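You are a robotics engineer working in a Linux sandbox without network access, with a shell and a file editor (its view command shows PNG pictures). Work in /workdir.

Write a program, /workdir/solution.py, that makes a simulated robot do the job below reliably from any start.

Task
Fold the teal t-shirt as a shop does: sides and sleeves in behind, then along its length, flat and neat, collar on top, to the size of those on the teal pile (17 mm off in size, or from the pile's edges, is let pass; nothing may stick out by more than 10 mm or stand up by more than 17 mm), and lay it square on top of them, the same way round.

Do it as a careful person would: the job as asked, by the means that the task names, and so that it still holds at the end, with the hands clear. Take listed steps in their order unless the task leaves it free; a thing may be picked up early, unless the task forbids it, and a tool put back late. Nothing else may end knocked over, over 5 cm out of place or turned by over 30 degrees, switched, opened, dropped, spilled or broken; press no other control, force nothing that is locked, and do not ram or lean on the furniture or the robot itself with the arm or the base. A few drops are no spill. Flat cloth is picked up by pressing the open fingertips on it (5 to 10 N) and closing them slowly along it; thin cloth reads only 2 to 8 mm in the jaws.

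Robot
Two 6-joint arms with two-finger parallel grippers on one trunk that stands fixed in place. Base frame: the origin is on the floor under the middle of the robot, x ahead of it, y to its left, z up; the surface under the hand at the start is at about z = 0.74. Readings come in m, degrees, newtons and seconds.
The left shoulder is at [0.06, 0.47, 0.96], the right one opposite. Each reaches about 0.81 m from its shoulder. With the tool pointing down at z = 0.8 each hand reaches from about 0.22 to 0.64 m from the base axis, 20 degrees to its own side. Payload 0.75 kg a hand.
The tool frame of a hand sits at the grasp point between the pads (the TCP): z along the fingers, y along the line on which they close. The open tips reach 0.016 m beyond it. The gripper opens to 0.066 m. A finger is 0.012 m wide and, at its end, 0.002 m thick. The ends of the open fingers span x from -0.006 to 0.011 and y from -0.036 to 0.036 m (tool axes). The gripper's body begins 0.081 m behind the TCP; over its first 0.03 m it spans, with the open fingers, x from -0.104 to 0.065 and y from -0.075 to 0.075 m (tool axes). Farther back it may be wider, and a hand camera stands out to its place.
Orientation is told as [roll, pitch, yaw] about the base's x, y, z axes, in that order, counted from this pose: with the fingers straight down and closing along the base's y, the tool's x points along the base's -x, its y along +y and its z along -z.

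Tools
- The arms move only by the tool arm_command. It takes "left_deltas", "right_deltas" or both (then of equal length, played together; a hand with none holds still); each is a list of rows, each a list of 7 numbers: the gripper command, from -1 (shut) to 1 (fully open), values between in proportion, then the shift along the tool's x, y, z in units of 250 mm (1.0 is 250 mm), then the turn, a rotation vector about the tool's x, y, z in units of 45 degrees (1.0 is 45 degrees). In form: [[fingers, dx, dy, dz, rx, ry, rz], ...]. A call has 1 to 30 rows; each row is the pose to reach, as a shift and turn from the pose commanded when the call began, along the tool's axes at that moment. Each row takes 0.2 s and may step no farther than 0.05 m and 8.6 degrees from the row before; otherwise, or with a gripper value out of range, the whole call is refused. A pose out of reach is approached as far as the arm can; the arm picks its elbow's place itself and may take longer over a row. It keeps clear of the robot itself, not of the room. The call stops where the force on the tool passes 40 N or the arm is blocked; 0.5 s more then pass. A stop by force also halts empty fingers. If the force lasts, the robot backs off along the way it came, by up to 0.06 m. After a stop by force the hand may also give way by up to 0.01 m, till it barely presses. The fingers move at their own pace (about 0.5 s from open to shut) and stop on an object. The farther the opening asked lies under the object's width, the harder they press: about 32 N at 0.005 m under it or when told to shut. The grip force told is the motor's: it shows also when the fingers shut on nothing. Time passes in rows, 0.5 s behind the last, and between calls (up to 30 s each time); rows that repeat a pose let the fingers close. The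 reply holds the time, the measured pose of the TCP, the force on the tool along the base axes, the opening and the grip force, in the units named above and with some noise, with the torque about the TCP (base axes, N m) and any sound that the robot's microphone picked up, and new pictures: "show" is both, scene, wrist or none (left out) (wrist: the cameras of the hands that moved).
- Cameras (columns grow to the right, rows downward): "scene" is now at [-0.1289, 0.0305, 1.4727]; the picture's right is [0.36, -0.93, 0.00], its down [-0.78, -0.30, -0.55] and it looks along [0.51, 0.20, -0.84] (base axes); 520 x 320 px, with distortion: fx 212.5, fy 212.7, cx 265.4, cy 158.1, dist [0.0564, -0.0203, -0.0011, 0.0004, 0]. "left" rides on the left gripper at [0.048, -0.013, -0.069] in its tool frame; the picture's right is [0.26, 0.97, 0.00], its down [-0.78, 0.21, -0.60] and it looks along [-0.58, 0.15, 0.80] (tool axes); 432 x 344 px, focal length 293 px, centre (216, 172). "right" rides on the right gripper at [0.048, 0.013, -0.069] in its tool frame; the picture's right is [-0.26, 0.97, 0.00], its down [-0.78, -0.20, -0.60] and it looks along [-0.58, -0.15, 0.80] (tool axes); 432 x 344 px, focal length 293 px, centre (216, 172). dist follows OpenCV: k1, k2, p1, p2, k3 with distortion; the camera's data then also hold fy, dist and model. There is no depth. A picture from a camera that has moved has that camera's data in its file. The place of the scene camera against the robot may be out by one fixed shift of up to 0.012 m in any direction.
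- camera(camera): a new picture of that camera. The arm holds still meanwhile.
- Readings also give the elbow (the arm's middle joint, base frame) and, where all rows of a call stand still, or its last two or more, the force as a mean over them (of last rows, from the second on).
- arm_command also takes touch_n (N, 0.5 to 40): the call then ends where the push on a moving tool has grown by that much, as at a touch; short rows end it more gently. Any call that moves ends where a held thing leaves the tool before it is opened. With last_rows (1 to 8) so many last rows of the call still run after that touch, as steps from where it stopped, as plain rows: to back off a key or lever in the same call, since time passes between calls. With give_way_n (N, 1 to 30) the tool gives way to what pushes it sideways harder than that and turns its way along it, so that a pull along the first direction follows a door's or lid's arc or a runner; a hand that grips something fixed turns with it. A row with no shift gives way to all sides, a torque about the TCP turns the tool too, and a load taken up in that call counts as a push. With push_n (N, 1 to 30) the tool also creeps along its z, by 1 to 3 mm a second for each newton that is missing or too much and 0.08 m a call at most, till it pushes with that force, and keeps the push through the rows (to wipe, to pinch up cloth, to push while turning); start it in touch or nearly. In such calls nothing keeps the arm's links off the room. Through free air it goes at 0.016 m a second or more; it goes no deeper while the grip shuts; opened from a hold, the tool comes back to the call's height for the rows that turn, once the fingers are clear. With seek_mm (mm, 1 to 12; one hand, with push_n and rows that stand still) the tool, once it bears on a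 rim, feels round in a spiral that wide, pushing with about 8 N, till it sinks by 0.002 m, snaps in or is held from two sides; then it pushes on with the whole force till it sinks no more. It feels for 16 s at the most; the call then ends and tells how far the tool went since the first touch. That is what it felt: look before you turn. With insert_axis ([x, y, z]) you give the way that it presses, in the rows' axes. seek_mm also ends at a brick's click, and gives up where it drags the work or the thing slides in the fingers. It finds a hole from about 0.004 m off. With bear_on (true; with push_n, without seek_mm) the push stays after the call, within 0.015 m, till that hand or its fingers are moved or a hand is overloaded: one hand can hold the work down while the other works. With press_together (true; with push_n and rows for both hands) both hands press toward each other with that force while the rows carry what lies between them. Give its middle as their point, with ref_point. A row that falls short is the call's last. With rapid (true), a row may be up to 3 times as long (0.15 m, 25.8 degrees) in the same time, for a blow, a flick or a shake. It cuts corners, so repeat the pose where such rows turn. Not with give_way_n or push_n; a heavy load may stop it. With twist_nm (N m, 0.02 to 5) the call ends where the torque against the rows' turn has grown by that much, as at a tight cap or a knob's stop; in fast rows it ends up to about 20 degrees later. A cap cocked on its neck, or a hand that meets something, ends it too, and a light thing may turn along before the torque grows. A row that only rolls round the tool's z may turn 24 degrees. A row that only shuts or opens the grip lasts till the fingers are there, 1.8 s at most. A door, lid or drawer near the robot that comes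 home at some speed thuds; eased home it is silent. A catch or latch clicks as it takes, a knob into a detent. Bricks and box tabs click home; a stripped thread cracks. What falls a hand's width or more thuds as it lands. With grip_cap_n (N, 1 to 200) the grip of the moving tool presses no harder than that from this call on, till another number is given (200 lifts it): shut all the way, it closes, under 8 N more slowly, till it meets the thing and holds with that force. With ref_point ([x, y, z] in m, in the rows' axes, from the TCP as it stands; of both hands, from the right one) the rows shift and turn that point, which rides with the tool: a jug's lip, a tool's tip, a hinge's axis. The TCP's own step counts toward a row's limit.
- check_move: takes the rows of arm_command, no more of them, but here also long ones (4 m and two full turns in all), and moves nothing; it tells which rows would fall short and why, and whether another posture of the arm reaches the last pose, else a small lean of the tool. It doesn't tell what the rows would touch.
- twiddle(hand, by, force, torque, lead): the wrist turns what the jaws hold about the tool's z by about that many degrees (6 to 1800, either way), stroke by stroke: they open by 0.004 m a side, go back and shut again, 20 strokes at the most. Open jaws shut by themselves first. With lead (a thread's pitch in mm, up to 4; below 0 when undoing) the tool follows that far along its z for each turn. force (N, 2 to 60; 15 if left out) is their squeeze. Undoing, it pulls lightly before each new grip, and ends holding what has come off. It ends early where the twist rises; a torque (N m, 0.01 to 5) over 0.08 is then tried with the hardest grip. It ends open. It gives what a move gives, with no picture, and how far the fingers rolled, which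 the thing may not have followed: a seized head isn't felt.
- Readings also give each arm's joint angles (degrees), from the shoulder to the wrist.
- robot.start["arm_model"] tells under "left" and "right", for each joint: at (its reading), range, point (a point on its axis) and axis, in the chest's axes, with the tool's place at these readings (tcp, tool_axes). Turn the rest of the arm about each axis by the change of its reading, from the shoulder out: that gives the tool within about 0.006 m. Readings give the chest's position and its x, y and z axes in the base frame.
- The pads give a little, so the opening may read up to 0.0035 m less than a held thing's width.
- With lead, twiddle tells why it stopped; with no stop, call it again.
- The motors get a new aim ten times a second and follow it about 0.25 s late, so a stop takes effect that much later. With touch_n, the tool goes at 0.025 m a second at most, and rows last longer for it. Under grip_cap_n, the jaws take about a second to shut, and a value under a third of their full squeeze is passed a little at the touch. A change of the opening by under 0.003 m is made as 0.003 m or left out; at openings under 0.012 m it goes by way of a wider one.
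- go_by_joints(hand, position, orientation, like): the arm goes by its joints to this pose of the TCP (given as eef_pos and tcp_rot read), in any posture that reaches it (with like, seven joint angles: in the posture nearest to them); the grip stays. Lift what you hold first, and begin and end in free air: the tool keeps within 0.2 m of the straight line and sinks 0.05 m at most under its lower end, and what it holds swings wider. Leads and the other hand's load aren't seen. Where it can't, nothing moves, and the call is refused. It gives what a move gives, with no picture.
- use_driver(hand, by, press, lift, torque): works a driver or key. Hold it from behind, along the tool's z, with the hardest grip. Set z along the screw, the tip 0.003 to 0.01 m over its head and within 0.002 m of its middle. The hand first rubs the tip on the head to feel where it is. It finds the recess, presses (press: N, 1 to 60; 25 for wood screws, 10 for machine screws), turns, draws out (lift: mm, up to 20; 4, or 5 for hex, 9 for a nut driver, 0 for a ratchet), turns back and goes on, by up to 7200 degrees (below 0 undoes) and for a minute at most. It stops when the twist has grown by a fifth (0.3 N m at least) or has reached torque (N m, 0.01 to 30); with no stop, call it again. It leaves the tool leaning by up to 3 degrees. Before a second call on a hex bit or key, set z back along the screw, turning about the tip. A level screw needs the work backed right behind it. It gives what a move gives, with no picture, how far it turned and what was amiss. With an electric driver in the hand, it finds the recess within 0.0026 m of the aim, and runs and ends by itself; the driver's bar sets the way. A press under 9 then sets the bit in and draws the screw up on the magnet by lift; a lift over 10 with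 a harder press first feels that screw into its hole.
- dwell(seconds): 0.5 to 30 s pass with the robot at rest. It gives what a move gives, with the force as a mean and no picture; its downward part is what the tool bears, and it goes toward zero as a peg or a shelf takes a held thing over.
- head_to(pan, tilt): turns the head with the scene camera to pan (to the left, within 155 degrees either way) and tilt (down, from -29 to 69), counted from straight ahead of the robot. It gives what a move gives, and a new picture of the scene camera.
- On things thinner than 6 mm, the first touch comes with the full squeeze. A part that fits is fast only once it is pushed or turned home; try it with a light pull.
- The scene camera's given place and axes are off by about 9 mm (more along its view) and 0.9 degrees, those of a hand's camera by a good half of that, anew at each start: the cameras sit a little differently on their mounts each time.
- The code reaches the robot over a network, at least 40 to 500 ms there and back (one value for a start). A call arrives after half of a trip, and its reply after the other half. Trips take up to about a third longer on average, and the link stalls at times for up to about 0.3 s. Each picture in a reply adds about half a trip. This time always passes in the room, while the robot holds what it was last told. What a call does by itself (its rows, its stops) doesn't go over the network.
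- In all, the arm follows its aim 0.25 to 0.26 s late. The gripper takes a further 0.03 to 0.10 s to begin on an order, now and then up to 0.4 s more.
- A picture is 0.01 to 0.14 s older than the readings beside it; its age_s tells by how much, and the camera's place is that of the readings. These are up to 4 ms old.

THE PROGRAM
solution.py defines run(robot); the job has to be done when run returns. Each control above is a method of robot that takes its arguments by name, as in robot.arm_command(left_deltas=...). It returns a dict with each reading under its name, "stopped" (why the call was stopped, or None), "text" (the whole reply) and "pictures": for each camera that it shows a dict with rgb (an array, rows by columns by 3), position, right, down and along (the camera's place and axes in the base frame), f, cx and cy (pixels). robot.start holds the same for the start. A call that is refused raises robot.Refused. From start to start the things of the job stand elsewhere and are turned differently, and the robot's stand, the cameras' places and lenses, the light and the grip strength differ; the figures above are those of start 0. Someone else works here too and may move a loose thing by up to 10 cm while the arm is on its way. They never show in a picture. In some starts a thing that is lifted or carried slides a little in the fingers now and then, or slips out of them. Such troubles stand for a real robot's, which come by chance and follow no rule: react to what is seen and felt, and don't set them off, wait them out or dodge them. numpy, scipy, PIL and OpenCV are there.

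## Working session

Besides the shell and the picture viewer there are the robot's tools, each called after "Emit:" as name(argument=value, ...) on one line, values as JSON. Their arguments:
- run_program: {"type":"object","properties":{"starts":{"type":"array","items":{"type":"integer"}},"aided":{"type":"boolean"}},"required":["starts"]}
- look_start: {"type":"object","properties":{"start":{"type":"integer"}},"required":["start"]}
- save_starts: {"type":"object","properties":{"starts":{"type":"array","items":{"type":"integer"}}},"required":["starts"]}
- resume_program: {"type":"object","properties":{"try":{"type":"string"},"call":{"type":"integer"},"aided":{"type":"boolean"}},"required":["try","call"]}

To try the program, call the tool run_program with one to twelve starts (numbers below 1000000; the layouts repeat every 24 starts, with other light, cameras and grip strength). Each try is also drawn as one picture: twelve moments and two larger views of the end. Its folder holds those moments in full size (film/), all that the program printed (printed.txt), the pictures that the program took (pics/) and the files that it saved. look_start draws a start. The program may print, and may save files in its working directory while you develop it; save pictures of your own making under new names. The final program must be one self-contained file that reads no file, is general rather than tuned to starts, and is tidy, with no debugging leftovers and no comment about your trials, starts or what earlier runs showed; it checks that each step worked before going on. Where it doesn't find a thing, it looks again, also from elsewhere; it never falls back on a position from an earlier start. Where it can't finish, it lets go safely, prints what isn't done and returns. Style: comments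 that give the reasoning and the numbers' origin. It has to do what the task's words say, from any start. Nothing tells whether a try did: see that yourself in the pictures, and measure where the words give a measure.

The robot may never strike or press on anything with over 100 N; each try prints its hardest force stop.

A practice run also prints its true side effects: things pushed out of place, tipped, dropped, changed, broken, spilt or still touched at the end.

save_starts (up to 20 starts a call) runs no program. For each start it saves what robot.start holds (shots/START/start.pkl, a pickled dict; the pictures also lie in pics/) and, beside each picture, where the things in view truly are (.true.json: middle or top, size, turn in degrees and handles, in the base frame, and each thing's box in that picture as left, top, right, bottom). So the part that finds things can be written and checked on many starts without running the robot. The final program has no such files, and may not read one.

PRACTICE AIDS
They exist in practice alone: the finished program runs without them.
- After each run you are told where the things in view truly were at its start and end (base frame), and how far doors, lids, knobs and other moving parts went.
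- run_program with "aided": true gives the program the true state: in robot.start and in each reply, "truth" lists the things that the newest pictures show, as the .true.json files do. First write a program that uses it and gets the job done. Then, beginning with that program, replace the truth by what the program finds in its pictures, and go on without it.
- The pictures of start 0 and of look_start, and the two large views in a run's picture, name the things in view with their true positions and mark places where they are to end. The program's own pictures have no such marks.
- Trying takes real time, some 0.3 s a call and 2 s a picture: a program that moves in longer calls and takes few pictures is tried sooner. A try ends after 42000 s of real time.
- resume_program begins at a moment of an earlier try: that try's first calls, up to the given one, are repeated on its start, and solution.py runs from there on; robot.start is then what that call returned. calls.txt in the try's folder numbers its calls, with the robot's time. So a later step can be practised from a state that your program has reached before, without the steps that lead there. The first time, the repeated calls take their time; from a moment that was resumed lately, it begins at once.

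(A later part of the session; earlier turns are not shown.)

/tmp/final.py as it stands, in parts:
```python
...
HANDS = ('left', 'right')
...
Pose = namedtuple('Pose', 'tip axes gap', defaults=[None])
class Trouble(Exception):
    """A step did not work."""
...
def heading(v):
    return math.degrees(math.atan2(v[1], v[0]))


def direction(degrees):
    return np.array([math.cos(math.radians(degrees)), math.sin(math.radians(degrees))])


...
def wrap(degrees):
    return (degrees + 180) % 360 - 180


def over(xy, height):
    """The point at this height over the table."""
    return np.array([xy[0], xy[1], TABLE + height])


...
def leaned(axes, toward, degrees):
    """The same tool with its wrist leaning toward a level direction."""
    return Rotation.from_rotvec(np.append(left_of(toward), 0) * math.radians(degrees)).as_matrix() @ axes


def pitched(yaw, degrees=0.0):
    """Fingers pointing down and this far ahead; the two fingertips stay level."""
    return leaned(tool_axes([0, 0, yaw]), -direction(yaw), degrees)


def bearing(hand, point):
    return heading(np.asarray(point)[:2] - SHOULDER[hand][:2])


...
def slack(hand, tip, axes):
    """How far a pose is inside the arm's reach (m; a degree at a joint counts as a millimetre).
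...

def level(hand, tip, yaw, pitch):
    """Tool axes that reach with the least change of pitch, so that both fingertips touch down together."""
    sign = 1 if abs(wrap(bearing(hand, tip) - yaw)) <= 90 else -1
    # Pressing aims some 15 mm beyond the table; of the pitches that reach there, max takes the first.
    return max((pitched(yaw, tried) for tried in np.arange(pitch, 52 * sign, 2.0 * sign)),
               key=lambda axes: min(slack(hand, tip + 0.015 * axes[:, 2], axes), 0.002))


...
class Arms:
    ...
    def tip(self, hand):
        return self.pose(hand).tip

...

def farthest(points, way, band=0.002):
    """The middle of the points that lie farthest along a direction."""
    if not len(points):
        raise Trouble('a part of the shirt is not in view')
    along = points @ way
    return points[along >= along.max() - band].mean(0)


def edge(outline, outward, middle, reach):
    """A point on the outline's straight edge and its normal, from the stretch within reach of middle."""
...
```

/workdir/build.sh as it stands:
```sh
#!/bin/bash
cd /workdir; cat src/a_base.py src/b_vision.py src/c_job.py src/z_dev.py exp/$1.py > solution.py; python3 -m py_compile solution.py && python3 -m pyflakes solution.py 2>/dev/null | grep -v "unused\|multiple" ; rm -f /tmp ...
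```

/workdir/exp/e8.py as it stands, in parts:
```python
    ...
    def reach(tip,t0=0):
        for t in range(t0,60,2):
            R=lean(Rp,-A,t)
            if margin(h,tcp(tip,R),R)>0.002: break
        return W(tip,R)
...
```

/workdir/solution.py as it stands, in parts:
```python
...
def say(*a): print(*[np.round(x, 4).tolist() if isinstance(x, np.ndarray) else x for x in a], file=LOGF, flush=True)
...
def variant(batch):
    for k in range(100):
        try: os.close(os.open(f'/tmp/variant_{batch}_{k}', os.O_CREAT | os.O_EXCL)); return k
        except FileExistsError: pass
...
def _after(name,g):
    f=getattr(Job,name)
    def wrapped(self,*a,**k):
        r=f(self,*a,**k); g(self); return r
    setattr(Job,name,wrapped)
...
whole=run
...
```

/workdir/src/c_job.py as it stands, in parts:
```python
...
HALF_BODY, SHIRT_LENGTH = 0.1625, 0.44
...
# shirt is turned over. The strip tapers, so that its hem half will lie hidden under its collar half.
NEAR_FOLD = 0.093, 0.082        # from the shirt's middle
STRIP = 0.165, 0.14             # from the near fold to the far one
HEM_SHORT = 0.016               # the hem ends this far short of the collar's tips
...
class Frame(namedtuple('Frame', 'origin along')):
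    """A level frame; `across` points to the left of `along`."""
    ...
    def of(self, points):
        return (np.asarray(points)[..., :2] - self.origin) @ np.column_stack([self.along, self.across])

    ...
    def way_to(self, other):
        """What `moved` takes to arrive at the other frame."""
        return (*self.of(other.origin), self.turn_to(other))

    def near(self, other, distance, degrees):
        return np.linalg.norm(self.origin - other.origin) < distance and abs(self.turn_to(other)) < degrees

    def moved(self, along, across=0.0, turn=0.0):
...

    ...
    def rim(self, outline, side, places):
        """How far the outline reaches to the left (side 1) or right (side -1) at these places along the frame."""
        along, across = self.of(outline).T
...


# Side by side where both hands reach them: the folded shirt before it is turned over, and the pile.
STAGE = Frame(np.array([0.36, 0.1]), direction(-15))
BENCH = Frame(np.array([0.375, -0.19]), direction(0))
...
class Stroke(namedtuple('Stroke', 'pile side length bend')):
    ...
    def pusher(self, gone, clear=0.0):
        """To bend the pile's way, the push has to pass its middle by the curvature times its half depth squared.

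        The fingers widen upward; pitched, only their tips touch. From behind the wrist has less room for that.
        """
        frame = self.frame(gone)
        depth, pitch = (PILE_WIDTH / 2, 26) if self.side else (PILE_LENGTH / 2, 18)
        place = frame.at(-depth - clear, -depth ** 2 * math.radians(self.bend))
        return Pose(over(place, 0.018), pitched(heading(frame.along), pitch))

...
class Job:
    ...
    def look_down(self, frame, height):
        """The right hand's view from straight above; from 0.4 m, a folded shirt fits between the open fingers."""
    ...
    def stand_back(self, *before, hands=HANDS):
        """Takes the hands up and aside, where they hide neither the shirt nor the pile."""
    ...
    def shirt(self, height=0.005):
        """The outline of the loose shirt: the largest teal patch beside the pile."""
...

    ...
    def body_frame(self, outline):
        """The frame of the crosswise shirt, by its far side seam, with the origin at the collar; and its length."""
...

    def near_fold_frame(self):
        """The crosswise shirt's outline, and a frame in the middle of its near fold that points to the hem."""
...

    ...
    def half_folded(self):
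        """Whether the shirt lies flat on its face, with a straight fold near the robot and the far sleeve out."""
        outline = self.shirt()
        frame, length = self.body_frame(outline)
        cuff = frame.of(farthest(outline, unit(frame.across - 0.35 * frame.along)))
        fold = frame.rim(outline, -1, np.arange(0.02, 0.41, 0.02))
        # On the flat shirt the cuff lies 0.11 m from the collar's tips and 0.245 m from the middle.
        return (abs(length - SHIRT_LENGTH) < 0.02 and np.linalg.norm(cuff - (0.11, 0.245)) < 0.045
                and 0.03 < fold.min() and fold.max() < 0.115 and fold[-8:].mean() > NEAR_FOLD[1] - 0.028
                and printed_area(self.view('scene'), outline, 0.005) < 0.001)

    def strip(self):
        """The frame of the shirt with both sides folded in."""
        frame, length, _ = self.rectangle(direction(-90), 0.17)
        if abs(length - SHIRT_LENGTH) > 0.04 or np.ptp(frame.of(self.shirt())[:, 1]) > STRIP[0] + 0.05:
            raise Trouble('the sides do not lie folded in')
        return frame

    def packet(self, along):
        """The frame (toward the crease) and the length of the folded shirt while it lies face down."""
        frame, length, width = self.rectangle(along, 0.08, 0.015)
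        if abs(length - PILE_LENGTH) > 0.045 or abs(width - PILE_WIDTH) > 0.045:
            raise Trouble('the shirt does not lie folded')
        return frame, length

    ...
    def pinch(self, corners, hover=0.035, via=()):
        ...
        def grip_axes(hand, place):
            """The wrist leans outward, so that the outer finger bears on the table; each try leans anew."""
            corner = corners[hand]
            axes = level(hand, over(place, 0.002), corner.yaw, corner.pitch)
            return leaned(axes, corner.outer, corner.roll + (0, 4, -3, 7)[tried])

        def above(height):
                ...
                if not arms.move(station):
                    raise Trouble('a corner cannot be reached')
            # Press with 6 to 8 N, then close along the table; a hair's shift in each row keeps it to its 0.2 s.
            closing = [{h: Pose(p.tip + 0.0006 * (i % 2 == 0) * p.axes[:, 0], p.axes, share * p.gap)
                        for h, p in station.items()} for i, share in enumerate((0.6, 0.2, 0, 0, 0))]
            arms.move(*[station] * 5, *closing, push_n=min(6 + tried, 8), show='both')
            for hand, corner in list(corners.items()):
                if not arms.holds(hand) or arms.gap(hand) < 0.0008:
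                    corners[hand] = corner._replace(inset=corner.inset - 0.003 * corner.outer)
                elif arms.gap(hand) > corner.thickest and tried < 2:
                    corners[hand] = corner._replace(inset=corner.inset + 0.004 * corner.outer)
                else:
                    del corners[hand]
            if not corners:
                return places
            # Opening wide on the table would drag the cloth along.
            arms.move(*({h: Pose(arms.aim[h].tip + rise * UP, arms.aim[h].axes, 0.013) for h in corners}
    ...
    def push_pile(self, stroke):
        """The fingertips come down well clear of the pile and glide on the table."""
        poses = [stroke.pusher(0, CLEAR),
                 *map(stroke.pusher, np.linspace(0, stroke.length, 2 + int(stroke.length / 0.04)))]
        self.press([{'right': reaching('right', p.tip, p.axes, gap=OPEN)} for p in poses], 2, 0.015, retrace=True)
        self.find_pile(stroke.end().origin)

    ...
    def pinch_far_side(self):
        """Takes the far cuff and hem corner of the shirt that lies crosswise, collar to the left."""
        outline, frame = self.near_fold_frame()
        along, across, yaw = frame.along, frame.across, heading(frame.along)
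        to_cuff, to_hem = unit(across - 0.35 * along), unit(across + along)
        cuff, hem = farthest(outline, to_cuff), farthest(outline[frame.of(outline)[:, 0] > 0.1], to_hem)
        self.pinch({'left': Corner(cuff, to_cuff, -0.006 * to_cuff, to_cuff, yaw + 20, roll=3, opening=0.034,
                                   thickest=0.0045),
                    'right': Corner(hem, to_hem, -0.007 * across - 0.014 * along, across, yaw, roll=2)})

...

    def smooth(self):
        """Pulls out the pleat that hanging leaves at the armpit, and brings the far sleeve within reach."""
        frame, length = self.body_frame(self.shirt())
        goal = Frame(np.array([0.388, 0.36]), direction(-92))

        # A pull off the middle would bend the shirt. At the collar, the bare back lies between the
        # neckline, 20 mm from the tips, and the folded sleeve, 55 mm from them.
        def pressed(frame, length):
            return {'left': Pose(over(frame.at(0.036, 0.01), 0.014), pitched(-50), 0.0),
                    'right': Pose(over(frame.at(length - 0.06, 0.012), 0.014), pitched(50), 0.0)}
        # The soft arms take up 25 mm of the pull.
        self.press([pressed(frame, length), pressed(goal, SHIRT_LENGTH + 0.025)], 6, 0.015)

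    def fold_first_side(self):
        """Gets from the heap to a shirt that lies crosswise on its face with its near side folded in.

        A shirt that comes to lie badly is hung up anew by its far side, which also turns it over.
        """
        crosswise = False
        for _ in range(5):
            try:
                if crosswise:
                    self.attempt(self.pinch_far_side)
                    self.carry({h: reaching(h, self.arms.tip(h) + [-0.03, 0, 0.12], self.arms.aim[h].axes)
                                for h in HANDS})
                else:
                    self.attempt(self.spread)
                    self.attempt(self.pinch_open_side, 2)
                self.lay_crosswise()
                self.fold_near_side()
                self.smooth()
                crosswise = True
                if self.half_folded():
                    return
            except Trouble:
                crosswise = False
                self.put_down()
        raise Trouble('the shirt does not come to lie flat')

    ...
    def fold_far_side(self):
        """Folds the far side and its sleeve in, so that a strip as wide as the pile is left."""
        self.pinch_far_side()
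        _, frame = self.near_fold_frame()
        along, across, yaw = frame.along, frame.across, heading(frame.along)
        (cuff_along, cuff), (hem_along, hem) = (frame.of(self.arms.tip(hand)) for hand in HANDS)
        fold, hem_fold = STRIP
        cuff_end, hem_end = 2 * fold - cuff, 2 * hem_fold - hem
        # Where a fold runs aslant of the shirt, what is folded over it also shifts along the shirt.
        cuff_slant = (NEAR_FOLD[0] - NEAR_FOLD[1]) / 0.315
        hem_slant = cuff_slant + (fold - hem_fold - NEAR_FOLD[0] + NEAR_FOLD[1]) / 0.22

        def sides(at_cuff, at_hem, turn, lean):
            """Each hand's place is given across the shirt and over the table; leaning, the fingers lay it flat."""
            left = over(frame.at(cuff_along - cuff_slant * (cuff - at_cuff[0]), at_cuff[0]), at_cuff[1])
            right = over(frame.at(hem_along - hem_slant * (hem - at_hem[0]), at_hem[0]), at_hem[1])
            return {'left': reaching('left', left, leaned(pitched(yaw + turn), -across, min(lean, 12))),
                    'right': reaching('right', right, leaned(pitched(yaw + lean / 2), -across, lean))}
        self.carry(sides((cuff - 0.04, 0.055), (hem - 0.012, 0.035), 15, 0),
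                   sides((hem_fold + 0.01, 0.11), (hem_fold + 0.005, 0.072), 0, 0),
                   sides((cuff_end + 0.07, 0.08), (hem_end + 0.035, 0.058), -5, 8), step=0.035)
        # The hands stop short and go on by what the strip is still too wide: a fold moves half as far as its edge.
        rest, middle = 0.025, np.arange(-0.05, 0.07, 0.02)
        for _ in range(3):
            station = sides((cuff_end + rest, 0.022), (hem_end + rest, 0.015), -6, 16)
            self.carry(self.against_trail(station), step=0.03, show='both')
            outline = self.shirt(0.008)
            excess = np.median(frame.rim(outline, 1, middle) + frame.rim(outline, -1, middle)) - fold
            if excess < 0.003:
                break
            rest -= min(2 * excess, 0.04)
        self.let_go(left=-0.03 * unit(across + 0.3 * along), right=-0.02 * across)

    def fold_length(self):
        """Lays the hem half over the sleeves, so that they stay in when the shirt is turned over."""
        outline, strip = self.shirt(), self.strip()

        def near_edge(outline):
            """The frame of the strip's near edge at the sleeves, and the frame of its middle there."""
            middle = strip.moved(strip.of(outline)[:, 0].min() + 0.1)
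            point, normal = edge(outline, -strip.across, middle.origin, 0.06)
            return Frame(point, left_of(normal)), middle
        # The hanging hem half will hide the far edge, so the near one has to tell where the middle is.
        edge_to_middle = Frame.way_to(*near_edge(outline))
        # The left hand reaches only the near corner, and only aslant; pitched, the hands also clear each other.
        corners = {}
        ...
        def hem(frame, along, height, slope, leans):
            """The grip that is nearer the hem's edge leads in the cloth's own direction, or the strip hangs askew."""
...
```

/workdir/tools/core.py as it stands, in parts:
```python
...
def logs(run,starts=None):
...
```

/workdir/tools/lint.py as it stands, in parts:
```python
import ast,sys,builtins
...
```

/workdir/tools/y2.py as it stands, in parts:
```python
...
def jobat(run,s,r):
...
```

```bash
cd /workdir && cp -r src src_old88 && python3 - <<'EOF'
import re
def sub(path,a,b,n=1):
    s=open(path).read(); assert s.count(a)==n,(a,s.count(a)); open(path,'w').write(s.replace(a,b))
A,V,J='src/a_base.py','src/b_vision.py','src/c_job.py'
sub(A,'''def level(hand, tip, yaw, pitch):
    """Tool axes that reach with the least change of pitch, so that both fingertips touch down together."""
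    sign = 1 if abs(wrap(bearing(hand, tip) - yaw)) <= 90 else -1
    # Pressing aims some 15 mm beyond the table; of the pitches that reach there, max takes the first.
    return max((pitched(yaw, tried) for tried in np.arange(pitch, 52 * sign, 2.0 * sign)),
               key=lambda axes: min(slack(hand, tip + 0.015 * axes[:, 2], axes), 0.002))
''','''def pressing(hand, tip, yaw, pitch, toward, roll):
    """Tool axes, rolled toward a direction, that reach by pitching more, which keeps the fingertips level."""
    sign = 1 if abs(wrap(bearing(hand, tip) - yaw)) <= 90 else -1
    # Pressing aims some 15 mm beyond the table; of the pitches that reach there, max takes the first.
    return max((leaned(pitched(yaw, tried), toward, roll) for tried in np.arange(pitch, 52 * sign, 2.0 * sign)),
               key=lambda axes: min(slack(hand, tip + 0.015 * axes[:, 2], axes), 0.001))
''')
sub(J,'''            axes = level(hand, over(place, 0.002), corner.yaw, corner.pitch)
            return leaned(axes, corner.outer, corner.roll + (0, 4, -3, 7)[tried])
''','''            roll = corner.roll + (0, 4, -3, 7)[tried]
            return pressing(hand, over(place, 0.002), corner.yaw, corner.pitch, corner.outer, roll)
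''')
sub(J,"corner.inset - 0.003 * corner.outer","corner.inset - 0.005 * corner.outer")
sub(J,"-0.006 * to_cuff","-0.008 * to_cuff")
sub(J,"NEAR_FOLD = 0.093, 0.082 ","NEAR_FOLD = 0.09, 0.082  ")
sub(J,"STRIP = 0.165, 0.14 ","STRIP = 0.157, 0.14 ")
sub(J,'''        # The hands stop short and go on by what the strip is still too wide: a fold moves half as far as its edge.
''','''        # The hands stop short and go on by what the strip is still too wide: a fold moves half as far as its edge.
        # They stay over the layers below, so as not to drag them. The round folds bulge by 11 mm in all.
''')
sub(J,"(hem_end + rest, 0.015), -6, 16)","(hem_end + rest, 0.022), -6, 16)")
sub(J,'''            excess = np.median(frame.rim(outline, 1, middle) + frame.rim(outline, -1, middle)) - fold
''','''            width = np.median(frame.rim(outline, 1, middle) + frame.rim(outline, -1, middle))
            excess = width - 0.011 - np.interp(0, (cuff_along, hem_along), STRIP)
''')
sub(J,"Pose(over(place, 0.018), pitched(heading(frame.along), pitch))","Pose(over(place, 0.011), pitched(heading(frame.along), pitch))")
sub(J,"for p in poses], 2, 0.015, retrace=True)","for p in poses], 4, 0.015, retrace=True)")
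sub(J,'''# Side by side where both hands reach them''','''# Where the shirt is drawn to for its folds: from the collar, toward the hem.
CROSSWISE = Frame(np.array([0.388, 0.36]), direction(-92))
# Side by side where both hands reach them''')
sub(J,'''    def smooth(self):
        """Pulls out the pleat that hanging leaves at the armpit, and brings the far sleeve within reach."""
        frame, length = self.body_frame(self.shirt())
        goal = Frame(np.array([0.388, 0.36]), direction(-92))

        # A pull''','''    def smooth(self, frame, length, goal=CROSSWISE):
        """Presses on both ends of the shirt, pulls its pleats out and brings it to where the hands reach all over."""
        # A pull''')
sub(J,"                self.smooth()\n","                self.smooth(*self.body_frame(self.shirt()))\n")
sub(J,'''        self.pinch_far_side()
        _, frame = self.near_fold_frame()
''','''        frame, length = self.body_frame(self.shirt())
        if not frame.near(CROSSWISE, 0.06, 8):
            self.smooth(frame, length)
        self.pinch_far_side()
        _, frame = self.near_fold_frame()
''')
sub(J,'''        """The frame of the shirt with both sides folded in."""''','''        """The frame of the shirt with both sides folded in, from the collar toward the hem."""''')
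sub(J,'''            raise Trouble('the sides do not lie folded in')
        return frame
''','''            raise Trouble('the sides do not lie folded in')
        return frame.moved(-length / 2)
''')
sub(J,'''        outline, strip = self.shirt(), self.strip()

''','''        if self.strip_astray():
            self.smooth(self.strip(), SHIRT_LENGTH, CROSSWISE.moved(0, 0, 3))
        outline, strip = self.shirt(), self.strip()

''')
sub(J,'''    def packet(self, along):''','''    def strip_astray(self):
        """The left arm meets the robot's body when it reaches for the hem at less than x = 0.28."""
        return farthest(self.shirt(), direction(-135))[0] < 0.3 or not self.strip().near(CROSSWISE, 0.06, 8)

    def packet(self, along):''')
sub(J,'''        # On the flat shirt the cuff lies 0.11 m from the collar's tips and 0.245 m from the middle.
        return (abs(length - SHIRT_LENGTH) < 0.02 and np.linalg.norm(cuff - (0.11, 0.245)) < 0.045
''','''        neckline = outline[np.linalg.norm(outline - frame.origin, axis=1) < 0.045]
        # On the flat shirt the cuff lies 0.11 m from the collar's tips and 0.245 m from the middle,
        # and the neckline dips by 11 mm; a collar that is folded over shows no dip.
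        return (abs(length - SHIRT_LENGTH) < 0.02 and np.linalg.norm(cuff - (0.11, 0.245)) < 0.045
                and dent(outline, neckline) > 0.0045
''')
sub(V,'''def farthest(points''','''def dent(outline, stretch):
    """How deep a stretch of an outline lies inside its convex hull."""
    hull = cv2.convexHull(outline.astype(np.float32))
    return max((cv2.pointPolygonTest(hull, tuple(point), True) for point in stretch), default=0.0)


def farthest(points''')
EOF
cat src/a_base.py src/b_vision.py src/c_job.py > /tmp/final.py; python3 tools/lint.py /tmp/final.py; grep -n "level(" src/*.py tools/dry8.py; python3 tools/b3.py 084,086,087,088 | awk '{print $1,$2,$3,$4,$6}' | grep -v True | tr '\n' ';'
python3 - <<'EOF'
exec(open('tools/y2.py').read().split("if __name__")[0])
def old(hand, tip, yaw, pitch):
    sign = 1 if abs(wrap(bearing(hand, tip) - yaw)) <= 90 else -1
    return max((tried for tried in np.arange(pitch, 52 * sign, 2.0 * sign)), key=lambda t: min(slack(hand, tip + 0.015 * pitched(yaw,t)[:, 2], pitched(yaw,t)), 0.002))
def new(hand, tip, yaw, pitch,toward,roll):
    sign = 1 if abs(wrap(bearing(hand, tip) - yaw)) <= 90 else -1
    A=lambda t:leaned(pitched(yaw,t),toward,roll)
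    t=max((tried for tried in np.arange(pitch, 52 * sign, 2.0 * sign)), key=lambda t: min(slack(hand, tip + 0.015 * A(t)[:, 2], A(t)), 0.001))
    return int(t),round(1000*slack(hand, tip + 0.015 * A(t)[:, 2], A(t)))
class Stop(Exception): pass
for s,L in logs('088',[242,245,248,253]):
  for name,step in (('spread','spread'),('open_side','pinch_open_side'),('far_side','pinch_far_side'),('fold_length','fold_length'),('turn_onto','turn_onto_pile')):
    i=[i for i,(t,r,c) in enumerate(L) if name in t and 'pinch' in t][0]
    k=max(k for k in range(i) if 'scene' in (L[k][1].get('pictures') or {}))
    j=jobat('088',s,L[k][1]); j.strip_astray=lambda:False
    if name=='turn_onto': j.pile=BENCH
    def pinch(corners,**kw):
        print(s,name,{h[0]:(c.place.round(3).tolist(),int(old(h,over(c.place+c.inset,0.002),c.yaw,c.pitch)),[new(h,over(c.place+c.inset,0.002),c.yaw,c.pitch,c.outer,c.roll+d) for d in (0,4,7)]) for h,c in corners.items()}); raise Stop
    j.pinch=pinch
    try: getattr(j,step)()
    except Stop: pass
for run in '086','087','088':
  for s,L in logs(run):
    i=[i for i,(t,r,c) in enumerate(L) if 'fold_length' in t]
    if not i: continue
    k=max(k for k in range(i[0]) if 'scene' in (L[k][1].get('pictures') or {}))
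    j=jobat(run,s,L[k][1]); f=j.strip(); print(s,j.strip_astray(),farthest(j.shirt(), direction(-135)).round(3),np.round(CROSSWISE.way_to(f),3),end=' | ')
    p=[i for i,(t,r,c) in enumerate(L) if 'fold_far_side' in t and 'pinch!' in t][-1]; j=jobat(run,s,L[p][1]); _,f=j.near_fold_frame(); a=[f.of(j.arms.tip(h))[0] for h in HANDS]; print(np.round(a,3),round(np.interp(0,a,STRIP)+0.011,4))
EOF
```

```text
undefined set()
unused {'__init__', '_', 'run'}
missing attrs set()
084 187 29 False 11;084 196 39 False 11;086 200 47 False 14;086 207 29 False 9;086 207 42 False 8;086 207 76 False 10;086 207 89 False 8;087 225 29 False 8;087 225 42 False 12;087 228 29 False 5;087 228 42 False 14;088 257 44 False 2;242 spread {'l': ([0.291, 0.044], 14, [(14, 27), (14, 28), (14, 28)]), 'r': ([0.392, -0.139], 14, [(14, 29), (14, 30), (14, 31)])}
242 open_side {'l': ([0.307, -0.124], 18, [(22, 2), (24, 2), (26, 2)]), 'r': ([0.618, -0.085], 32, [(32, 2), (28, 2), (26, 2)])}
242 far_side {'l': ([0.631, 0.207], 20, [(22, 1), (30, 2), (36, 1)]), 'r': ([0.53, -0.105], -8, [(-10, 2), (-16, 2), (-20, 1)])}
242 fold_length {'l': ([0.304, -0.094], 29, [(29, 10), (29, 9), (29, 7)]), 'r': ([0.451, -0.103], -10, [(-10, 7), (-10, 7), (-10, 7)])}
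242 turn_onto {'l': ([0.481, 0.166], -14, [(-14, 18), (-14, 15), (-14, 13)]), 'r': ([0.455, -0.012], -14, [(-14, 1), (-18, 2), (-20, 1)])}
245 spread {'l': ([0.311, 0.01], 14, [(14, 21), (14, 22), (14, 23)]), 'r': ([0.398, -0.177], 14, [(14, 32), (14, 33), (14, 33)])}
245 open_side {'l': ([0.312, -0.136], 24, [(26, 2), (28, 1), (30, 1)]), 'r': ([0.623, -0.081], 36, [(34, 2), (30, 1), (28, 2)])}
245 far_side {'l': ([0.614, 0.233], 6, [(8, 1), (14, 2), (18, 1)]), 'r': ([0.535, -0.089], -16, [(-16, 1), (-24, 1), (-32, 1)])}
245 fold_length {'l': ([0.318, -0.099], 29, [(29, 8), (29, 6), (29, 4)]), 'r': ([0.443, -0.089], -10, [(-10, 5), (-10, 6), (-10, 6)])}
245 turn_onto {'l': ([0.505, 0.143], -14, [(-14, 11), (-14, 8), (-14, 5)]), 'r': ([0.458, -0.03], -14, [(-14, 5), (-14, 3), (-14, 1)])}
248 spread {'l': ([0.335, 0.076], 14, [(14, 27), (14, 28), (14, 29)]), 'r': ([0.347, -0.133], 14, [(14, 32), (14, 33), (14, 34)])}
248 open_side {'l': ([0.298, -0.14], 22, [(26, 2), (28, 1), (30, 1)]), 'r': ([0.598, -0.095], 24, [(22, 2), (18, 1), (16, 2)])}
248 far_side {'l': ([0.618, 0.241], 6, [(10, 2), (14, 1), (20, 2)]), 'r': ([0.534, -0.095], -12, [(-14, 1), (-22, 2), (-28, 1)])}
248 fold_length {'l': ([0.286, -0.086], 29, [(29, 13), (29, 12), (29, 11)]), 'r': ([0.43, -0.101], -10, [(-10, 10), (-10, 11), (-10, 11)])}
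248 turn_onto {'l': ([0.506, 0.144], -14, [(-14, 11), (-14, 7), (-14, 5)]), 'r': ([0.451, -0.027], -14, [(-14, 6), (-14, 4), (-14, 3)])}
253 spread {'l': ([0.355, 0.153], 14, [(14, 33), (14, 34), (14, 34)]), 'r': ([0.45, -0.034], 14, [(14, 11), (14, 13), (14, 14)])}
253 open_side {'l': ([0.304, -0.144], 26, [(28, 2), (30, 1), (32, 1)]), 'r': ([0.598, -0.097], 22, [(22, 2), (18, 2), (16, 2)])}
253 far_side {'l': ([0.601, 0.236], 2, [(2, 1), (8, 3), (10, 1)]), 'r': ([0.53, -0.095], -12, [(-14, 2), (-22, 2), (-28, 1)])}
253 fold_length {'l': ([0.323, -0.102], 29, [(29, 6), (29, 4), (29, 2)]), 'r': ([0.459, -0.098], -10, [(-10, 3), (-10, 3), (-10, 3)])}
253 turn_onto {'l': ([0.494, 0.139], -14, [(-14, 12), (-14, 9), (-14, 6)]), 'r': ([0.435, -0.031], -14, [(-14, 10), (-14, 8), (-14, 7)])}
200 True [ 0.3   -0.089] [ 0.014  0.019 -3.022] | [-0.111  0.164] 0.1611
201 False [ 0.316 -0.097] [0.023 0.006 1.028] | [-0.079  0.212] 0.1634
202 True [ 0.283 -0.094] [ 0.031 -0.023  1.009] | [-0.065  0.206] 0.1639
203 False [ 0.326 -0.104] [0.032 0.    1.898] | [-0.103  0.201] 0.1622
204 False [ 0.314 -0.094] [0.03  0.002 1.857] | [-0.102  0.196] 0.1622
205 False [ 0.319 -0.102] [ 0.032 -0.009  4.409] | [-0.077  0.204] 0.1633
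206 True [ 0.297 -0.097] [ 0.018 -0.013  2.039] | [-0.089  0.208] 0.1629
208 False [ 0.311 -0.093] [0.027 0.009 0.206] | [-0.096  0.199] 0.1625
209 False [ 0.326 -0.102] [ 0.033 -0.002  2.673] | [-0.094  0.206] 0.1627
210 False [ 0.345 -0.095] [0.024 0.003 5.76 ] | [-0.067  0.215] 0.164
211 False [ 0.319 -0.105] [ 0.032 -0.01   3.78 ] | [-0.1    0.195] 0.1622
216 False [ 0.31  -0.103] [ 0.03  -0.003  2.112] | [-0.106  0.194] 0.162
217 False [ 0.317 -0.095] [0.025 0.007 0.403] | [-0.11   0.199] 0.162
218 False [ 0.312 -0.099] [ 0.028 -0.007  2.077] | [-0.074  0.219] 0.1637
219 False [ 0.332 -0.103] [ 0.036 -0.01   4.631] | [-0.091  0.205] 0.1628
224 False [ 0.326 -0.103] [ 0.03  -0.004  3.897] | [-0.06   0.212] 0.1642
225 False [ 0.306 -0.1  ] [ 0.025  0.006 -0.596] | [-0.087  0.213] 0.1631
227 False [ 0.334 -0.108] [0.034 0.005 3.061] | [-0.103  0.197] 0.1621
228 False [ 0.314 -0.099] [ 0.032 -0.008  1.483] | [-0.101  0.209] 0.1625
230 False [ 0.309 -0.098] [ 0.024 -0.006  2.118] | [-0.097  0.207] 0.1626
231 False [ 0.302 -0.098] [ 0.03   0.001 -0.254] | [-0.099  0.188] 0.1621
234 False [ 0.334 -0.106] [0.03  0.01  2.092] | [-0.098  0.202] 0.1624
235 False [ 0.329 -0.103] [ 0.036 -0.011  4.831] | [-0.092  0.201] 0.1627
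242 False [ 0.304 -0.094] [ 0.037  0.012 -0.32 ] | [-0.08   0.213] 0.1634
243 False [ 0.327 -0.101] [ 0.03  -0.011  4.567] | [-0.085  0.202] 0.163
245 False [ 0.318 -0.099] [ 0.027 -0.009  2.589] | [-0.091  0.199] 0.1627
248 True [ 0.289 -0.088] [ 0.023  0.012 -2.902] | [-0.097  0.206] 0.1626
249 False [ 0.309 -0.101] [ 0.027 -0.007  2.834] | [-0.085  0.209] 0.1631
251 False [ 0.302 -0.093] [ 0.027 -0.001  1.166] | [-0.098  0.202] 0.1625
253 False [ 0.323 -0.102] [ 0.031 -0.026  6.503] | [-0.083  0.209] 0.1632
254 True [ 0.259 -0.089] [ 0.027 -0.006 -3.148] | [-0.081  0.224] 0.1635
255 False [ 0.321 -0.1  ] [ 0.033  0.019 -0.718] | [-0.085  0.202] 0.1629
256 True [ 0.276 -0.091] [ 0.023  0.007 -3.428] | [-0.09   0.203] 0.1628Traceback (most recent call last):
  File "<stdin>", line 27, in <module>
  File "/workdir/src/c_job.py", line 330, in strip
    raise Trouble('the sides do not lie folded in')
Trouble: the sides do not lie folded in
```

```bash
cd /workdir && sed -i 's/> STRIP\[0\] + 0.05:/> STRIP[0] + 0.06:/' src/c_job.py && cat > exp/p8.py <<'EOF'
def _peek(f,h):
    def g(j): j.look_down(f,h); j.stand_back()
    return g
_after('stage',_peek(STAGE,0.02))
def job(robot):
    v=variant('p8')%2; say('variant',v)
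    if v: Job.strip_astray=lambda s: True
    whole(robot)
EOF
rm -f /tmp/variant_p8_*; ./build.sh p8; python3 -c "import ast;ast.parse(open('solution.py').read())"; python3 tools/dry8.py 2>&1 | tail -25
```

```text
Traceback (most recent call last):
  File "/workdir/tools/dry8.py", line 13, in <module>
    out[0]=poly(Frame(np.array([0.4,0.17]),direction(-88)),HALF); j.smooth()
                                                                  ~~~~~~~~^^
TypeError: Job.smooth() missing 2 required positional arguments: 'frame' and 'length'
```

```bash
cd /workdir && sed -i 's/j.smooth()/j.smooth(*j.body_frame(j.shirt()))/' tools/dry8.py; python3 tools/dry8.py 2>&1 | tail -42 | cut -c1-200
```

```text
[ 0.36 -0.42] True [ 0.36 -0.34] True [ 0.37 -0.26] True [ 0.38 -0.18] True [ 0.38 -0.19] True 
[ 0.54 -0.53] True [ 0.51 -0.46] True [ 0.47 -0.39] True [ 0.44 -0.31] True [ 0.4  -0.24] True [ 0.37 -0.18] True [ 0.38 -0.19] True 
[ 0.55 -0.56] True [ 0.51 -0.48] True [ 0.48 -0.41] True [ 0.44 -0.34] True [ 0.41 -0.27] True [ 0.38 -0.19] True [ 0.38 -0.19] True 
[ 0.34 -0.52] True [ 0.35 -0.44] True [ 0.36 -0.36] True [ 0.36 -0.28] True [ 0.37 -0.2 ] True [ 0.38 -0.19] True 
[ 0.35 -0.32] True [ 0.36 -0.24] True [ 0.38 -0.18] True [ 0.38 -0.19] True 
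[ 0.45 -0.42] True [ 0.43 -0.34] True [ 0.4  -0.27] True [ 0.38 -0.19] True [ 0.38 -0.19] True 
stand_back                                         {'slack': 0.031, 'j7': 128.279, 'bend': 60.377, 'gap': 0.177, 'near': 0.241, 'low': 0.214}
                                                   {'slack': 0.034, 'j7': 33.425, 'bend': 50.764, 'gap': 0.132, 'near': 0.249, 'low': 0.222}
lay_crosswise.carry                                {'slack': 0.005, 'j7': 112.913, 'bend': 32.851, 'gap': 0.121, 'near': 0.375, 'low': 0.19}
smooth.press                                       {'slack': 0.017, 'j7': 26.513, 'bend': 38.159, 'gap': 0.171, 'near': 0.258, 'low': 0.086}
smooth.press.stand_back                            {'slack': 0.02, 'j7': 26.513, 'bend': 43.065, 'gap': 0.196, 'near': 0.241, 'low': 0.116}
fold_far_side.pinch_far_side.pinch                 {'slack': 0.005, 'j7': 122.487, 'bend': 61.777, 'gap': 0.203, 'near': 0.26, 'low': 0.078}
fold_far_side.carry                                {'slack': 0.004, 'j7': 163.602, 'bend': 22.678, 'gap': 0.158, 'near': 0.274, 'low': 0.089}
fold_far_side.let_go.stand_back                    {'slack': 0.033, 'j7': 166.311, 'bend': 22.74, 'gap': 0.16, 'near': 0.201, 'low': 0.09}
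fold_length.smooth.press                           {'slack': 0.014, 'j7': 26.702, 'bend': 36.627, 'gap': 0.171, 'near': 0.249, 'low': 0.086}
fold_length.smooth.press.stand_back                {'slack': 0.017, 'j7': 26.702, 'bend': 43.227, 'gap': 0.196, 'near': 0.241, 'low': 0.116}
fold_length.pinch                                  {'slack': 0.008, 'j7': 60.35, 'bend': 41.152, 'gap': 0.024, 'near': 0.247, 'low': 0.042}
fold_length.c2.carry                               {'slack': 0.005, 'j7': 76.649, 'bend': 20.498, 'gap': 0.013, 'near': 0.46, 'low': 0.063}
fold_length.let_go.stand_back                      {'slack': 0.005, 'j7': 81.097, 'bend': 17.944, 'gap': 0.013, 'near': 0.241, 'low': 0.064}
stage.slide.slide.press                            {'slack': 0.017, 'j7': 111.267, 'bend': 17.318, 'gap': 0.01, 'near': 0.248, 'low': 0.078}
stage.slide.slide.press.stand_back                 {'slack': 0.02, 'j7': 77.749, 'bend': 22.737, 'gap': 0.052, 'near': 0.241, 'low': 0.111}
fetch_pile.drag_pile.slide.slide.press             {'slack': 0.02, 'j7': 75.938, 'bend': 41.406, 'gap': 0.508, 'near': 0.245, 'low': 0.146}
fetch_pile.drag_pile.slide.slide.press.stand_back  {'slack': 0.033, 'j7': 75.938, 'bend': 48.206, 'gap': 0.48, 'near': 0.241, 'low': 0.176}
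fetch_pile.true_up.push_pile.press                 {'slack': 0.004, 'j7': 172.957, 'bend': 25.697, 'gap': 0.319, 'near': 0.213, 'low': 0.047}
fetch_pile.true_up.push_pile.press.stand_back      {'slack': 0.005, 'j7': 172.83, 'bend': 28.995, 'gap': 0.319, 'near': 0.213, 'low': 0.062}
fetch_pile.slide.slide.press                       {'slack': 0.004, 'j7': 98.757, 'bend': 23.769, 'gap': 0.021, 'near': 0.245, 'low': 0.116}
fetch_pile.slide.slide.press.stand_back            {'slack': 0.004, 'j7': 69.541, 'bend': 30.703, 'gap': 0.044, 'near': 0.241, 'low': 0.16}
look_down                                          {'slack': 0.041, 'j7': 135.559, 'bend': 72.278, 'gap': 0.482, 'near': 0.246, 'low': 0.382}
turn_onto_pile.pinch                               {'slack': 0.009, 'j7': 152.121, 'bend': 58.216, 'gap': 0.06, 'near': 0.253, 'low': 0.08}
turn_onto_pile.carry                               {'slack': 0.005, 'j7': 156.775, 'bend': 21.122, 'gap': 0.049, 'near': 0.315, 'low': 0.114}
turn_onto_pile.let_go.stand_back                   {'slack': 0.016, 'j7': 159.13, 'bend': 21.172, 'gap': 0.049, 'near': 0.239, 'low': 0.149}
pat                                                {'slack': 0.027, 'j7': 55.128, 'bend': 44.038, 'gap': 0.474, 'near': 0.264, 'low': 0.142}
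pat.stand_back                                     {'slack': 0.04, 'j7': 42.419, 'bend': 58.878, 'gap': 0.576, 'near': 0.241, 'low': 0.235}
return_pile.push_pile.press                        {'slack': 0.004, 'j7': 163.907, 'bend': 1.799, 'gap': 0.331, 'near': 0.217, 'low': 0.047}
return_pile.push_pile.press.stand_back             {'slack': 0.005, 'j7': 163.691, 'bend': 2.146, 'gap': 0.331, 'near': 0.232, 'low': 0.055}
```

Emit:
run_program(starts=[264,265,268,270,271,276,278,279,280,281,282,283], aided=true)

```text
start 264: the program ran to its end; ended at 354 s after 112 calls; force stops 0; side effects: none; picture: runs/089_start264/film.png
truly, at the start (base frame, m): teal t-shirt middle [0.423, 0.073, 0.768], its own corners (two of the hem, then the upper outer ends) [[0.37, 0.112, 0.742], [0.367, 0.02, 0.742], [0.386, -0.016, 0.741], [0.41, 0.166, 0.741]], the middle of its top edge [0.51, 0.02, 0.742], 21% lying open; folded teal t-shirt middle [0.45, -0.392, 0.792], turned -94.0 degrees; folded teal t-shirt middle [0.453, -0.401, 0.771], turned -93.0 degrees; folded teal t-shirt middle [0.458, -0.397, 0.75], turned -95.0 degrees
truly, at the end (base frame, m): teal t-shirt middle [0.432, -0.388, 0.815], its own corners (two of the hem, then the upper outer ends) [[0.529, -0.387, 0.808], [0.515, -0.438, 0.809], [0.478, -0.337, 0.821], [0.455, -0.454, 0.814]], the middle of its top edge [0.543, -0.405, 0.804], 26% lying open; folded teal t-shirt middle [0.447, -0.39, 0.792], turned -98.0 degrees; folded teal t-shirt middle [0.45, -0.404, 0.771], turned -97.0 degrees; folded teal t-shirt middle [0.454, -0.402, 0.75], turned -97.0 degrees
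Done: the shirt lies folded on the pile.

start 265: the program ran to its end; ended at 314 s after 107 calls; force stops 0; side effects: none; picture: runs/089_start265/film.png
truly, at the start (base frame, m): teal t-shirt middle [0.398, 0.022, 0.768], its own corners (two of the hem, then the upper outer ends) [[0.335, 0.039, 0.742], [0.365, -0.048, 0.742], [0.395, -0.074, 0.741], [0.353, 0.104, 0.741]], the middle of its top edge [0.498, 0.003, 0.742], 21% lying open
truly, at the end (base frame, m): teal t-shirt middle [0.477, -0.488, 0.815], its own corners (two of the hem, then the upper outer ends) [[0.568, -0.45, 0.809], [0.577, -0.533, 0.813], [0.483, -0.454, 0.825], [0.511, -0.542, 0.812]], the middle of its top edge [0.591, -0.478, 0.804], 26% lying open; folded teal t-shirt middle [0.498, -0.488, 0.792], turned -89.0 degrees; folded teal t-shirt middle [0.506, -0.495, 0.771], turned -88.0 degrees; folded teal t-shirt middle [0.51, -0.492, 0.75], turned -89.0 degrees
Stopped, since the shirt does not lie square on the pile. Not done: laying the shirt square on the pile.

start 268: the program ran to its end; ended at 351 s after 114 calls; force stops 0; side effects: none; picture: runs/089_start268/film.png
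truly, at the start (base frame, m): teal t-shirt middle [0.535, -0.14, 0.768], its own corners (two of the hem, then the upper outer ends) [[0.474, -0.116, 0.742], [0.494, -0.206, 0.742], [0.521, -0.236, 0.741], [0.499, -0.054, 0.741]], the middle of its top edge [0.632, -0.17, 0.742], 20% lying open; folded teal t-shirt middle [0.541, -0.53, 0.792], turned -78.0 degrees; folded teal t-shirt middle [0.547, -0.531, 0.771], turned -77.0 degrees; folded teal t-shirt middle [0.551, -0.524, 0.75], turned -79.0 degrees
truly, at the end (base frame, m): teal t-shirt middle [0.574, -0.551, 0.814], its own corners (two of the hem, then the upper outer ends) [[0.654, -0.451, 0.805], [0.667, -0.591, 0.807], [0.603, -0.497, 0.826], [0.6, -0.608, 0.819]], the middle of its top edge [0.689, -0.533, 0.804], 28% lying open; folded teal t-shirt middle [0.576, -0.539, 0.792], turned -84.0 degrees
Stopped, since the shirt does not lie square on the pile. Not done: laying the shirt square on the pile.

start 270: the program ran to its end; ended at 354 s after 105 calls; force stops 0; side effects: none; picture: runs/089_start270/film.png
truly, at the start (base frame, m): teal t-shirt middle [0.457, 0.142, 0.768], its own corners (two of the hem, then the upper outer ends) [[0.392, 0.152, 0.742], [0.431, 0.069, 0.742], [0.465, 0.046, 0.741], [0.403, 0.218, 0.741]], the middle of its top edge [0.558, 0.134, 0.742], 21% lying open; folded teal t-shirt middle [0.473, -0.405, 0.792], turned -57.0 degrees
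truly, at the end (base frame, m): teal t-shirt middle [0.461, -0.397, 0.816], its own corners (two of the hem, then the upper outer ends) [[0.519, -0.309, 0.81], [0.555, -0.402, 0.814], [0.486, -0.326, 0.828], [0.51, -0.442, 0.811]], the middle of its top edge [0.568, -0.374, 0.804], 27% lying open; folded teal t-shirt middle [0.465, -0.39, 0.792], turned -69.0 degrees; folded teal t-shirt middle [0.471, -0.398, 0.771], turned -66.0 degrees; folded teal t-shirt middle [0.468, -0.392, 0.75], turned -67.0 degrees
Done: the shirt lies folded on the pile.

start 271: the program ran to its end; ended at 433 s after 132 calls; force stops 0; side effects: none; picture: runs/089_start271/film.png
truly, at the start (base frame, m): teal t-shirt middle [0.464, -0.069, 0.768], its own corners (two of the hem, then the upper outer ends) [[0.412, -0.03, 0.742], [0.407, -0.121, 0.742], [0.425, -0.158, 0.741], [0.454, 0.023, 0.741]], the middle of its top edge [0.549, -0.125, 0.742], 20% lying open; folded teal t-shirt middle [0.427, -0.647, 0.792], turned -112.0 degrees; folded teal t-shirt middle [0.426, -0.655, 0.771], turned -110.0 degrees; folded teal t-shirt middle [0.433, -0.649, 0.75], turned -113.0 degrees
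truly, at the end (base frame, m): teal t-shirt middle [0.4, -0.65, 0.814], its own corners (two of the hem, then the upper outer ends) [[0.486, -0.656, 0.809], [0.401, -0.75, 0.794], [0.476, -0.699, 0.803], [0.419, -0.701, 0.811]], the middle of its top edge [0.489, -0.707, 0.801], 29% lying open; folded teal t-shirt middle [0.397, -0.638, 0.792], turned -119.0 degrees; folded teal t-shirt middle [0.397, -0.642, 0.771], turned -118.0 degrees; folded teal t-shirt middle [0.403, -0.641, 0.75], turned -118.0 degrees
Stopped, since the shirt does not lie square on the pile. Not done: laying the shirt square on the pile.

start 276: the program ran to its end; ended at 320 s after 103 calls; force stops 0; side effects: none; picture: runs/089_start276/film.png
truly, at the start (base frame, m): teal t-shirt middle [0.519, 0.007, 0.768], its own corners (two of the hem, then the upper outer ends) [[0.463, 0.041, 0.742], [0.469, -0.051, 0.742], [0.491, -0.085, 0.741], [0.497, 0.098, 0.741]], the middle of its top edge [0.611, -0.037, 0.742], 20% lying open
truly, at the end (base frame, m): teal t-shirt middle [0.454, -0.456, 0.816], its own corners (two of the hem, then the upper outer ends) [[0.557, -0.455, 0.805], [0.531, -0.492, 0.812], [0.512, -0.41, 0.822], [0.467, -0.53, 0.812]], the middle of its top edge [0.557, -0.475, 0.804], 25% lying open; folded teal t-shirt middle [0.462, -0.466, 0.792], turned -104.0 degrees; folded teal t-shirt middle [0.465, -0.48, 0.771], turned -103.0 degrees; folded teal t-shirt middle [0.47, -0.478, 0.75], turned -104.0 degrees
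Done: the shirt lies folded on the pile.

start 278: the program ran to its end; ended at 433 s after 147 calls; force stops 0; side effects: none; picture: runs/089_start278/film.png
truly, at the start (base frame, m): teal t-shirt middle [0.485, 0.049, 0.768], its own corners (two of the hem, then the upper outer ends) [[0.42, 0.058, 0.742], [0.46, -0.024, 0.742], [0.493, -0.047, 0.741], [0.43, 0.125, 0.741]], the middle of its top edge [0.586, 0.041, 0.742], 20% lying open
truly, at the end (base frame, m): teal t-shirt middle [0.442, -0.486, 0.816], its own corners (two of the hem, then the upper outer ends) [[0.53, -0.495, 0.806], [0.505, -0.529, 0.812], [0.475, -0.472, 0.825], [0.442, -0.557, 0.811]], the middle of its top edge [0.553, -0.515, 0.804], 26% lying open; folded teal t-shirt middle [0.455, -0.489, 0.792], turned -115.0 degrees; folded teal t-shirt middle [0.455, -0.493, 0.771], turned -114.0 degrees; folded teal t-shirt middle [0.458, -0.492, 0.75], turned -113.0 degrees
Done: the shirt lies folded on the pile.

start 279: the program ran to its end; ended at 516 s after 137 calls; force stops 5, the hardest at 57 N; side effects: tee pile was pushed out of place; picture: runs/089_start279/film.png
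truly, at the start (base frame, m): teal t-shirt middle [0.474, -0.141, 0.768], its own corners (two of the hem, then the upper outer ends) [[0.409, -0.131, 0.742], [0.448, -0.214, 0.742], [0.481, -0.237, 0.741], [0.42, -0.064, 0.741]], the middle of its top edge [0.575, -0.15, 0.742], 21% lying open; folded teal t-shirt middle [0.579, -0.627, 0.792], turned -112.0 degrees; folded teal t-shirt middle [0.578, -0.634, 0.771], turned -111.0 degrees; folded teal t-shirt middle [0.585, -0.629, 0.75], turned -114.0 degrees
truly, at the end (base frame, m): teal t-shirt middle [0.507, -0.652, 0.815], its own corners (two of the hem, then the upper outer ends) [[0.596, -0.681, 0.807], [0.521, -0.763, 0.807], [0.586, -0.672, 0.819], [0.485, -0.715, 0.812]], the middle of its top edge [0.593, -0.722, 0.803], 29% lying open
Stopped, since the shirt does not lie square on the pile. Not done: laying the shirt square on the pile.
The pile may not be in its place, since the pile is not back in its place.

start 280: the program ran to its end; ended at 336 s after 110 calls; force stops 0; side effects: none; picture: runs/089_start280/film.png
truly, at the start (base frame, m): teal t-shirt middle [0.433, -0.032, 0.768], its own corners (two of the hem, then the upper outer ends) [[0.368, -0.02, 0.742], [0.405, -0.104, 0.742], [0.438, -0.128, 0.741], [0.381, 0.046, 0.741]], the middle of its top edge [0.534, -0.042, 0.742], 20% lying open
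truly, at the end (base frame, m): teal t-shirt middle [0.477, -0.549, 0.815], its own corners (two of the hem, then the upper outer ends) [[0.598, -0.565, 0.806], [0.514, -0.632, 0.804], [0.535, -0.538, 0.826], [0.466, -0.614, 0.819]], the middle of its top edge [0.568, -0.612, 0.804], 27% lying open; folded teal t-shirt middle [0.478, -0.553, 0.792], turned -128.0 degrees; folded teal t-shirt middle [0.474, -0.559, 0.771], turned -127.0 degrees; folded teal t-shirt middle [0.481, -0.558, 0.75], turned -129.0 degrees
Done: the shirt lies folded on the pile.

start 281: the program ran to its end; ended at 331 s after 112 calls; force stops 0; side effects: none; picture: runs/089_start281/film.png
truly, at the start (base frame, m): teal t-shirt middle [0.455, -0.091, 0.768], its own corners (two of the hem, then the upper outer ends) [[0.392, -0.074, 0.742], [0.422, -0.161, 0.742], [0.452, -0.188, 0.741], [0.41, -0.009, 0.741]], the middle of its top edge [0.555, -0.11, 0.742], 20% lying open
truly, at the end (base frame, m): teal t-shirt middle [0.486, -0.578, 0.814], its own corners (two of the hem, then the upper outer ends) [[0.568, -0.512, 0.806], [0.57, -0.602, 0.811], [0.508, -0.538, 0.825], [0.531, -0.638, 0.811]], the middle of its top edge [0.603, -0.549, 0.804], 28% lying open; folded teal t-shirt middle [0.498, -0.579, 0.792], turned -80.0 degrees; folded teal t-shirt middle [0.505, -0.581, 0.771], turned -79.0 degrees
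Done: the shirt lies folded on the pile.

start 282: the program ran to its end; ended at 297 s after 106 calls; force stops 0; side effects: none; picture: runs/089_start282/film.png
truly, at the start (base frame, m): teal t-shirt middle [0.395, -0.105, 0.768], its own corners (two of the hem, then the upper outer ends) [[0.33, -0.096, 0.742], [0.37, -0.179, 0.742], [0.404, -0.201, 0.741], [0.34, -0.029, 0.741]], the middle of its top edge [0.496, -0.112, 0.742], 21% lying open; folded teal t-shirt middle [0.42, -0.523, 0.792], turned -90.0 degrees; folded teal t-shirt middle [0.425, -0.53, 0.771], turned -89.0 degrees; folded teal t-shirt middle [0.429, -0.525, 0.75], turned -92.0 degrees
truly, at the end (base frame, m): teal t-shirt middle [0.405, -0.529, 0.813], its own corners (two of the hem, then the upper outer ends) [[0.498, -0.5, 0.81], [0.495, -0.587, 0.808], [0.45, -0.478, 0.816], [0.434, -0.582, 0.813]], the middle of its top edge [0.517, -0.538, 0.804], 27% lying open; folded teal t-shirt middle [0.413, -0.527, 0.792], turned -93.0 degrees; folded teal t-shirt middle [0.416, -0.538, 0.771], turned -92.0 degrees; folded teal t-shirt middle [0.421, -0.534, 0.75], turned -94.0 degrees
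Done: the shirt lies folded on the pile.

start 283: the program ran to its end; ended at 335 s after 98 calls; force stops 0; side effects: none; picture: runs/089_start283/film.png
truly, at the start (base frame, m): teal t-shirt middle [0.407, 0.089, 0.768], its own corners (two of the hem, then the upper outer ends) [[0.342, 0.094, 0.742], [0.388, 0.014, 0.742], [0.423, -0.006, 0.741], [0.348, 0.161, 0.741]], the middle of its top edge [0.509, 0.089, 0.742], 20% lying open; folded teal t-shirt middle [0.428, -0.391, 0.792], turned -73.0 degrees; folded teal t-shirt middle [0.434, -0.396, 0.771], turned -72.0 degrees
truly, at the end (base frame, m): teal t-shirt middle [0.432, -0.397, 0.817], its own corners (two of the hem, then the upper outer ends) [[0.479, -0.33, 0.804], [0.516, -0.429, 0.809], [0.467, -0.344, 0.82], [0.468, -0.442, 0.827]], the middle of its top edge [0.54, -0.355, 0.804], 26% lying open; folded teal t-shirt middle [0.445, -0.4, 0.792], turned -72.0 degrees; folded teal t-shirt middle [0.451, -0.407, 0.771], turned -70.0 degrees; folded teal t-shirt middle [0.455, -0.399, 0.75], turned -71.0 degrees
Done: the shirt lies folded on the pile.
```

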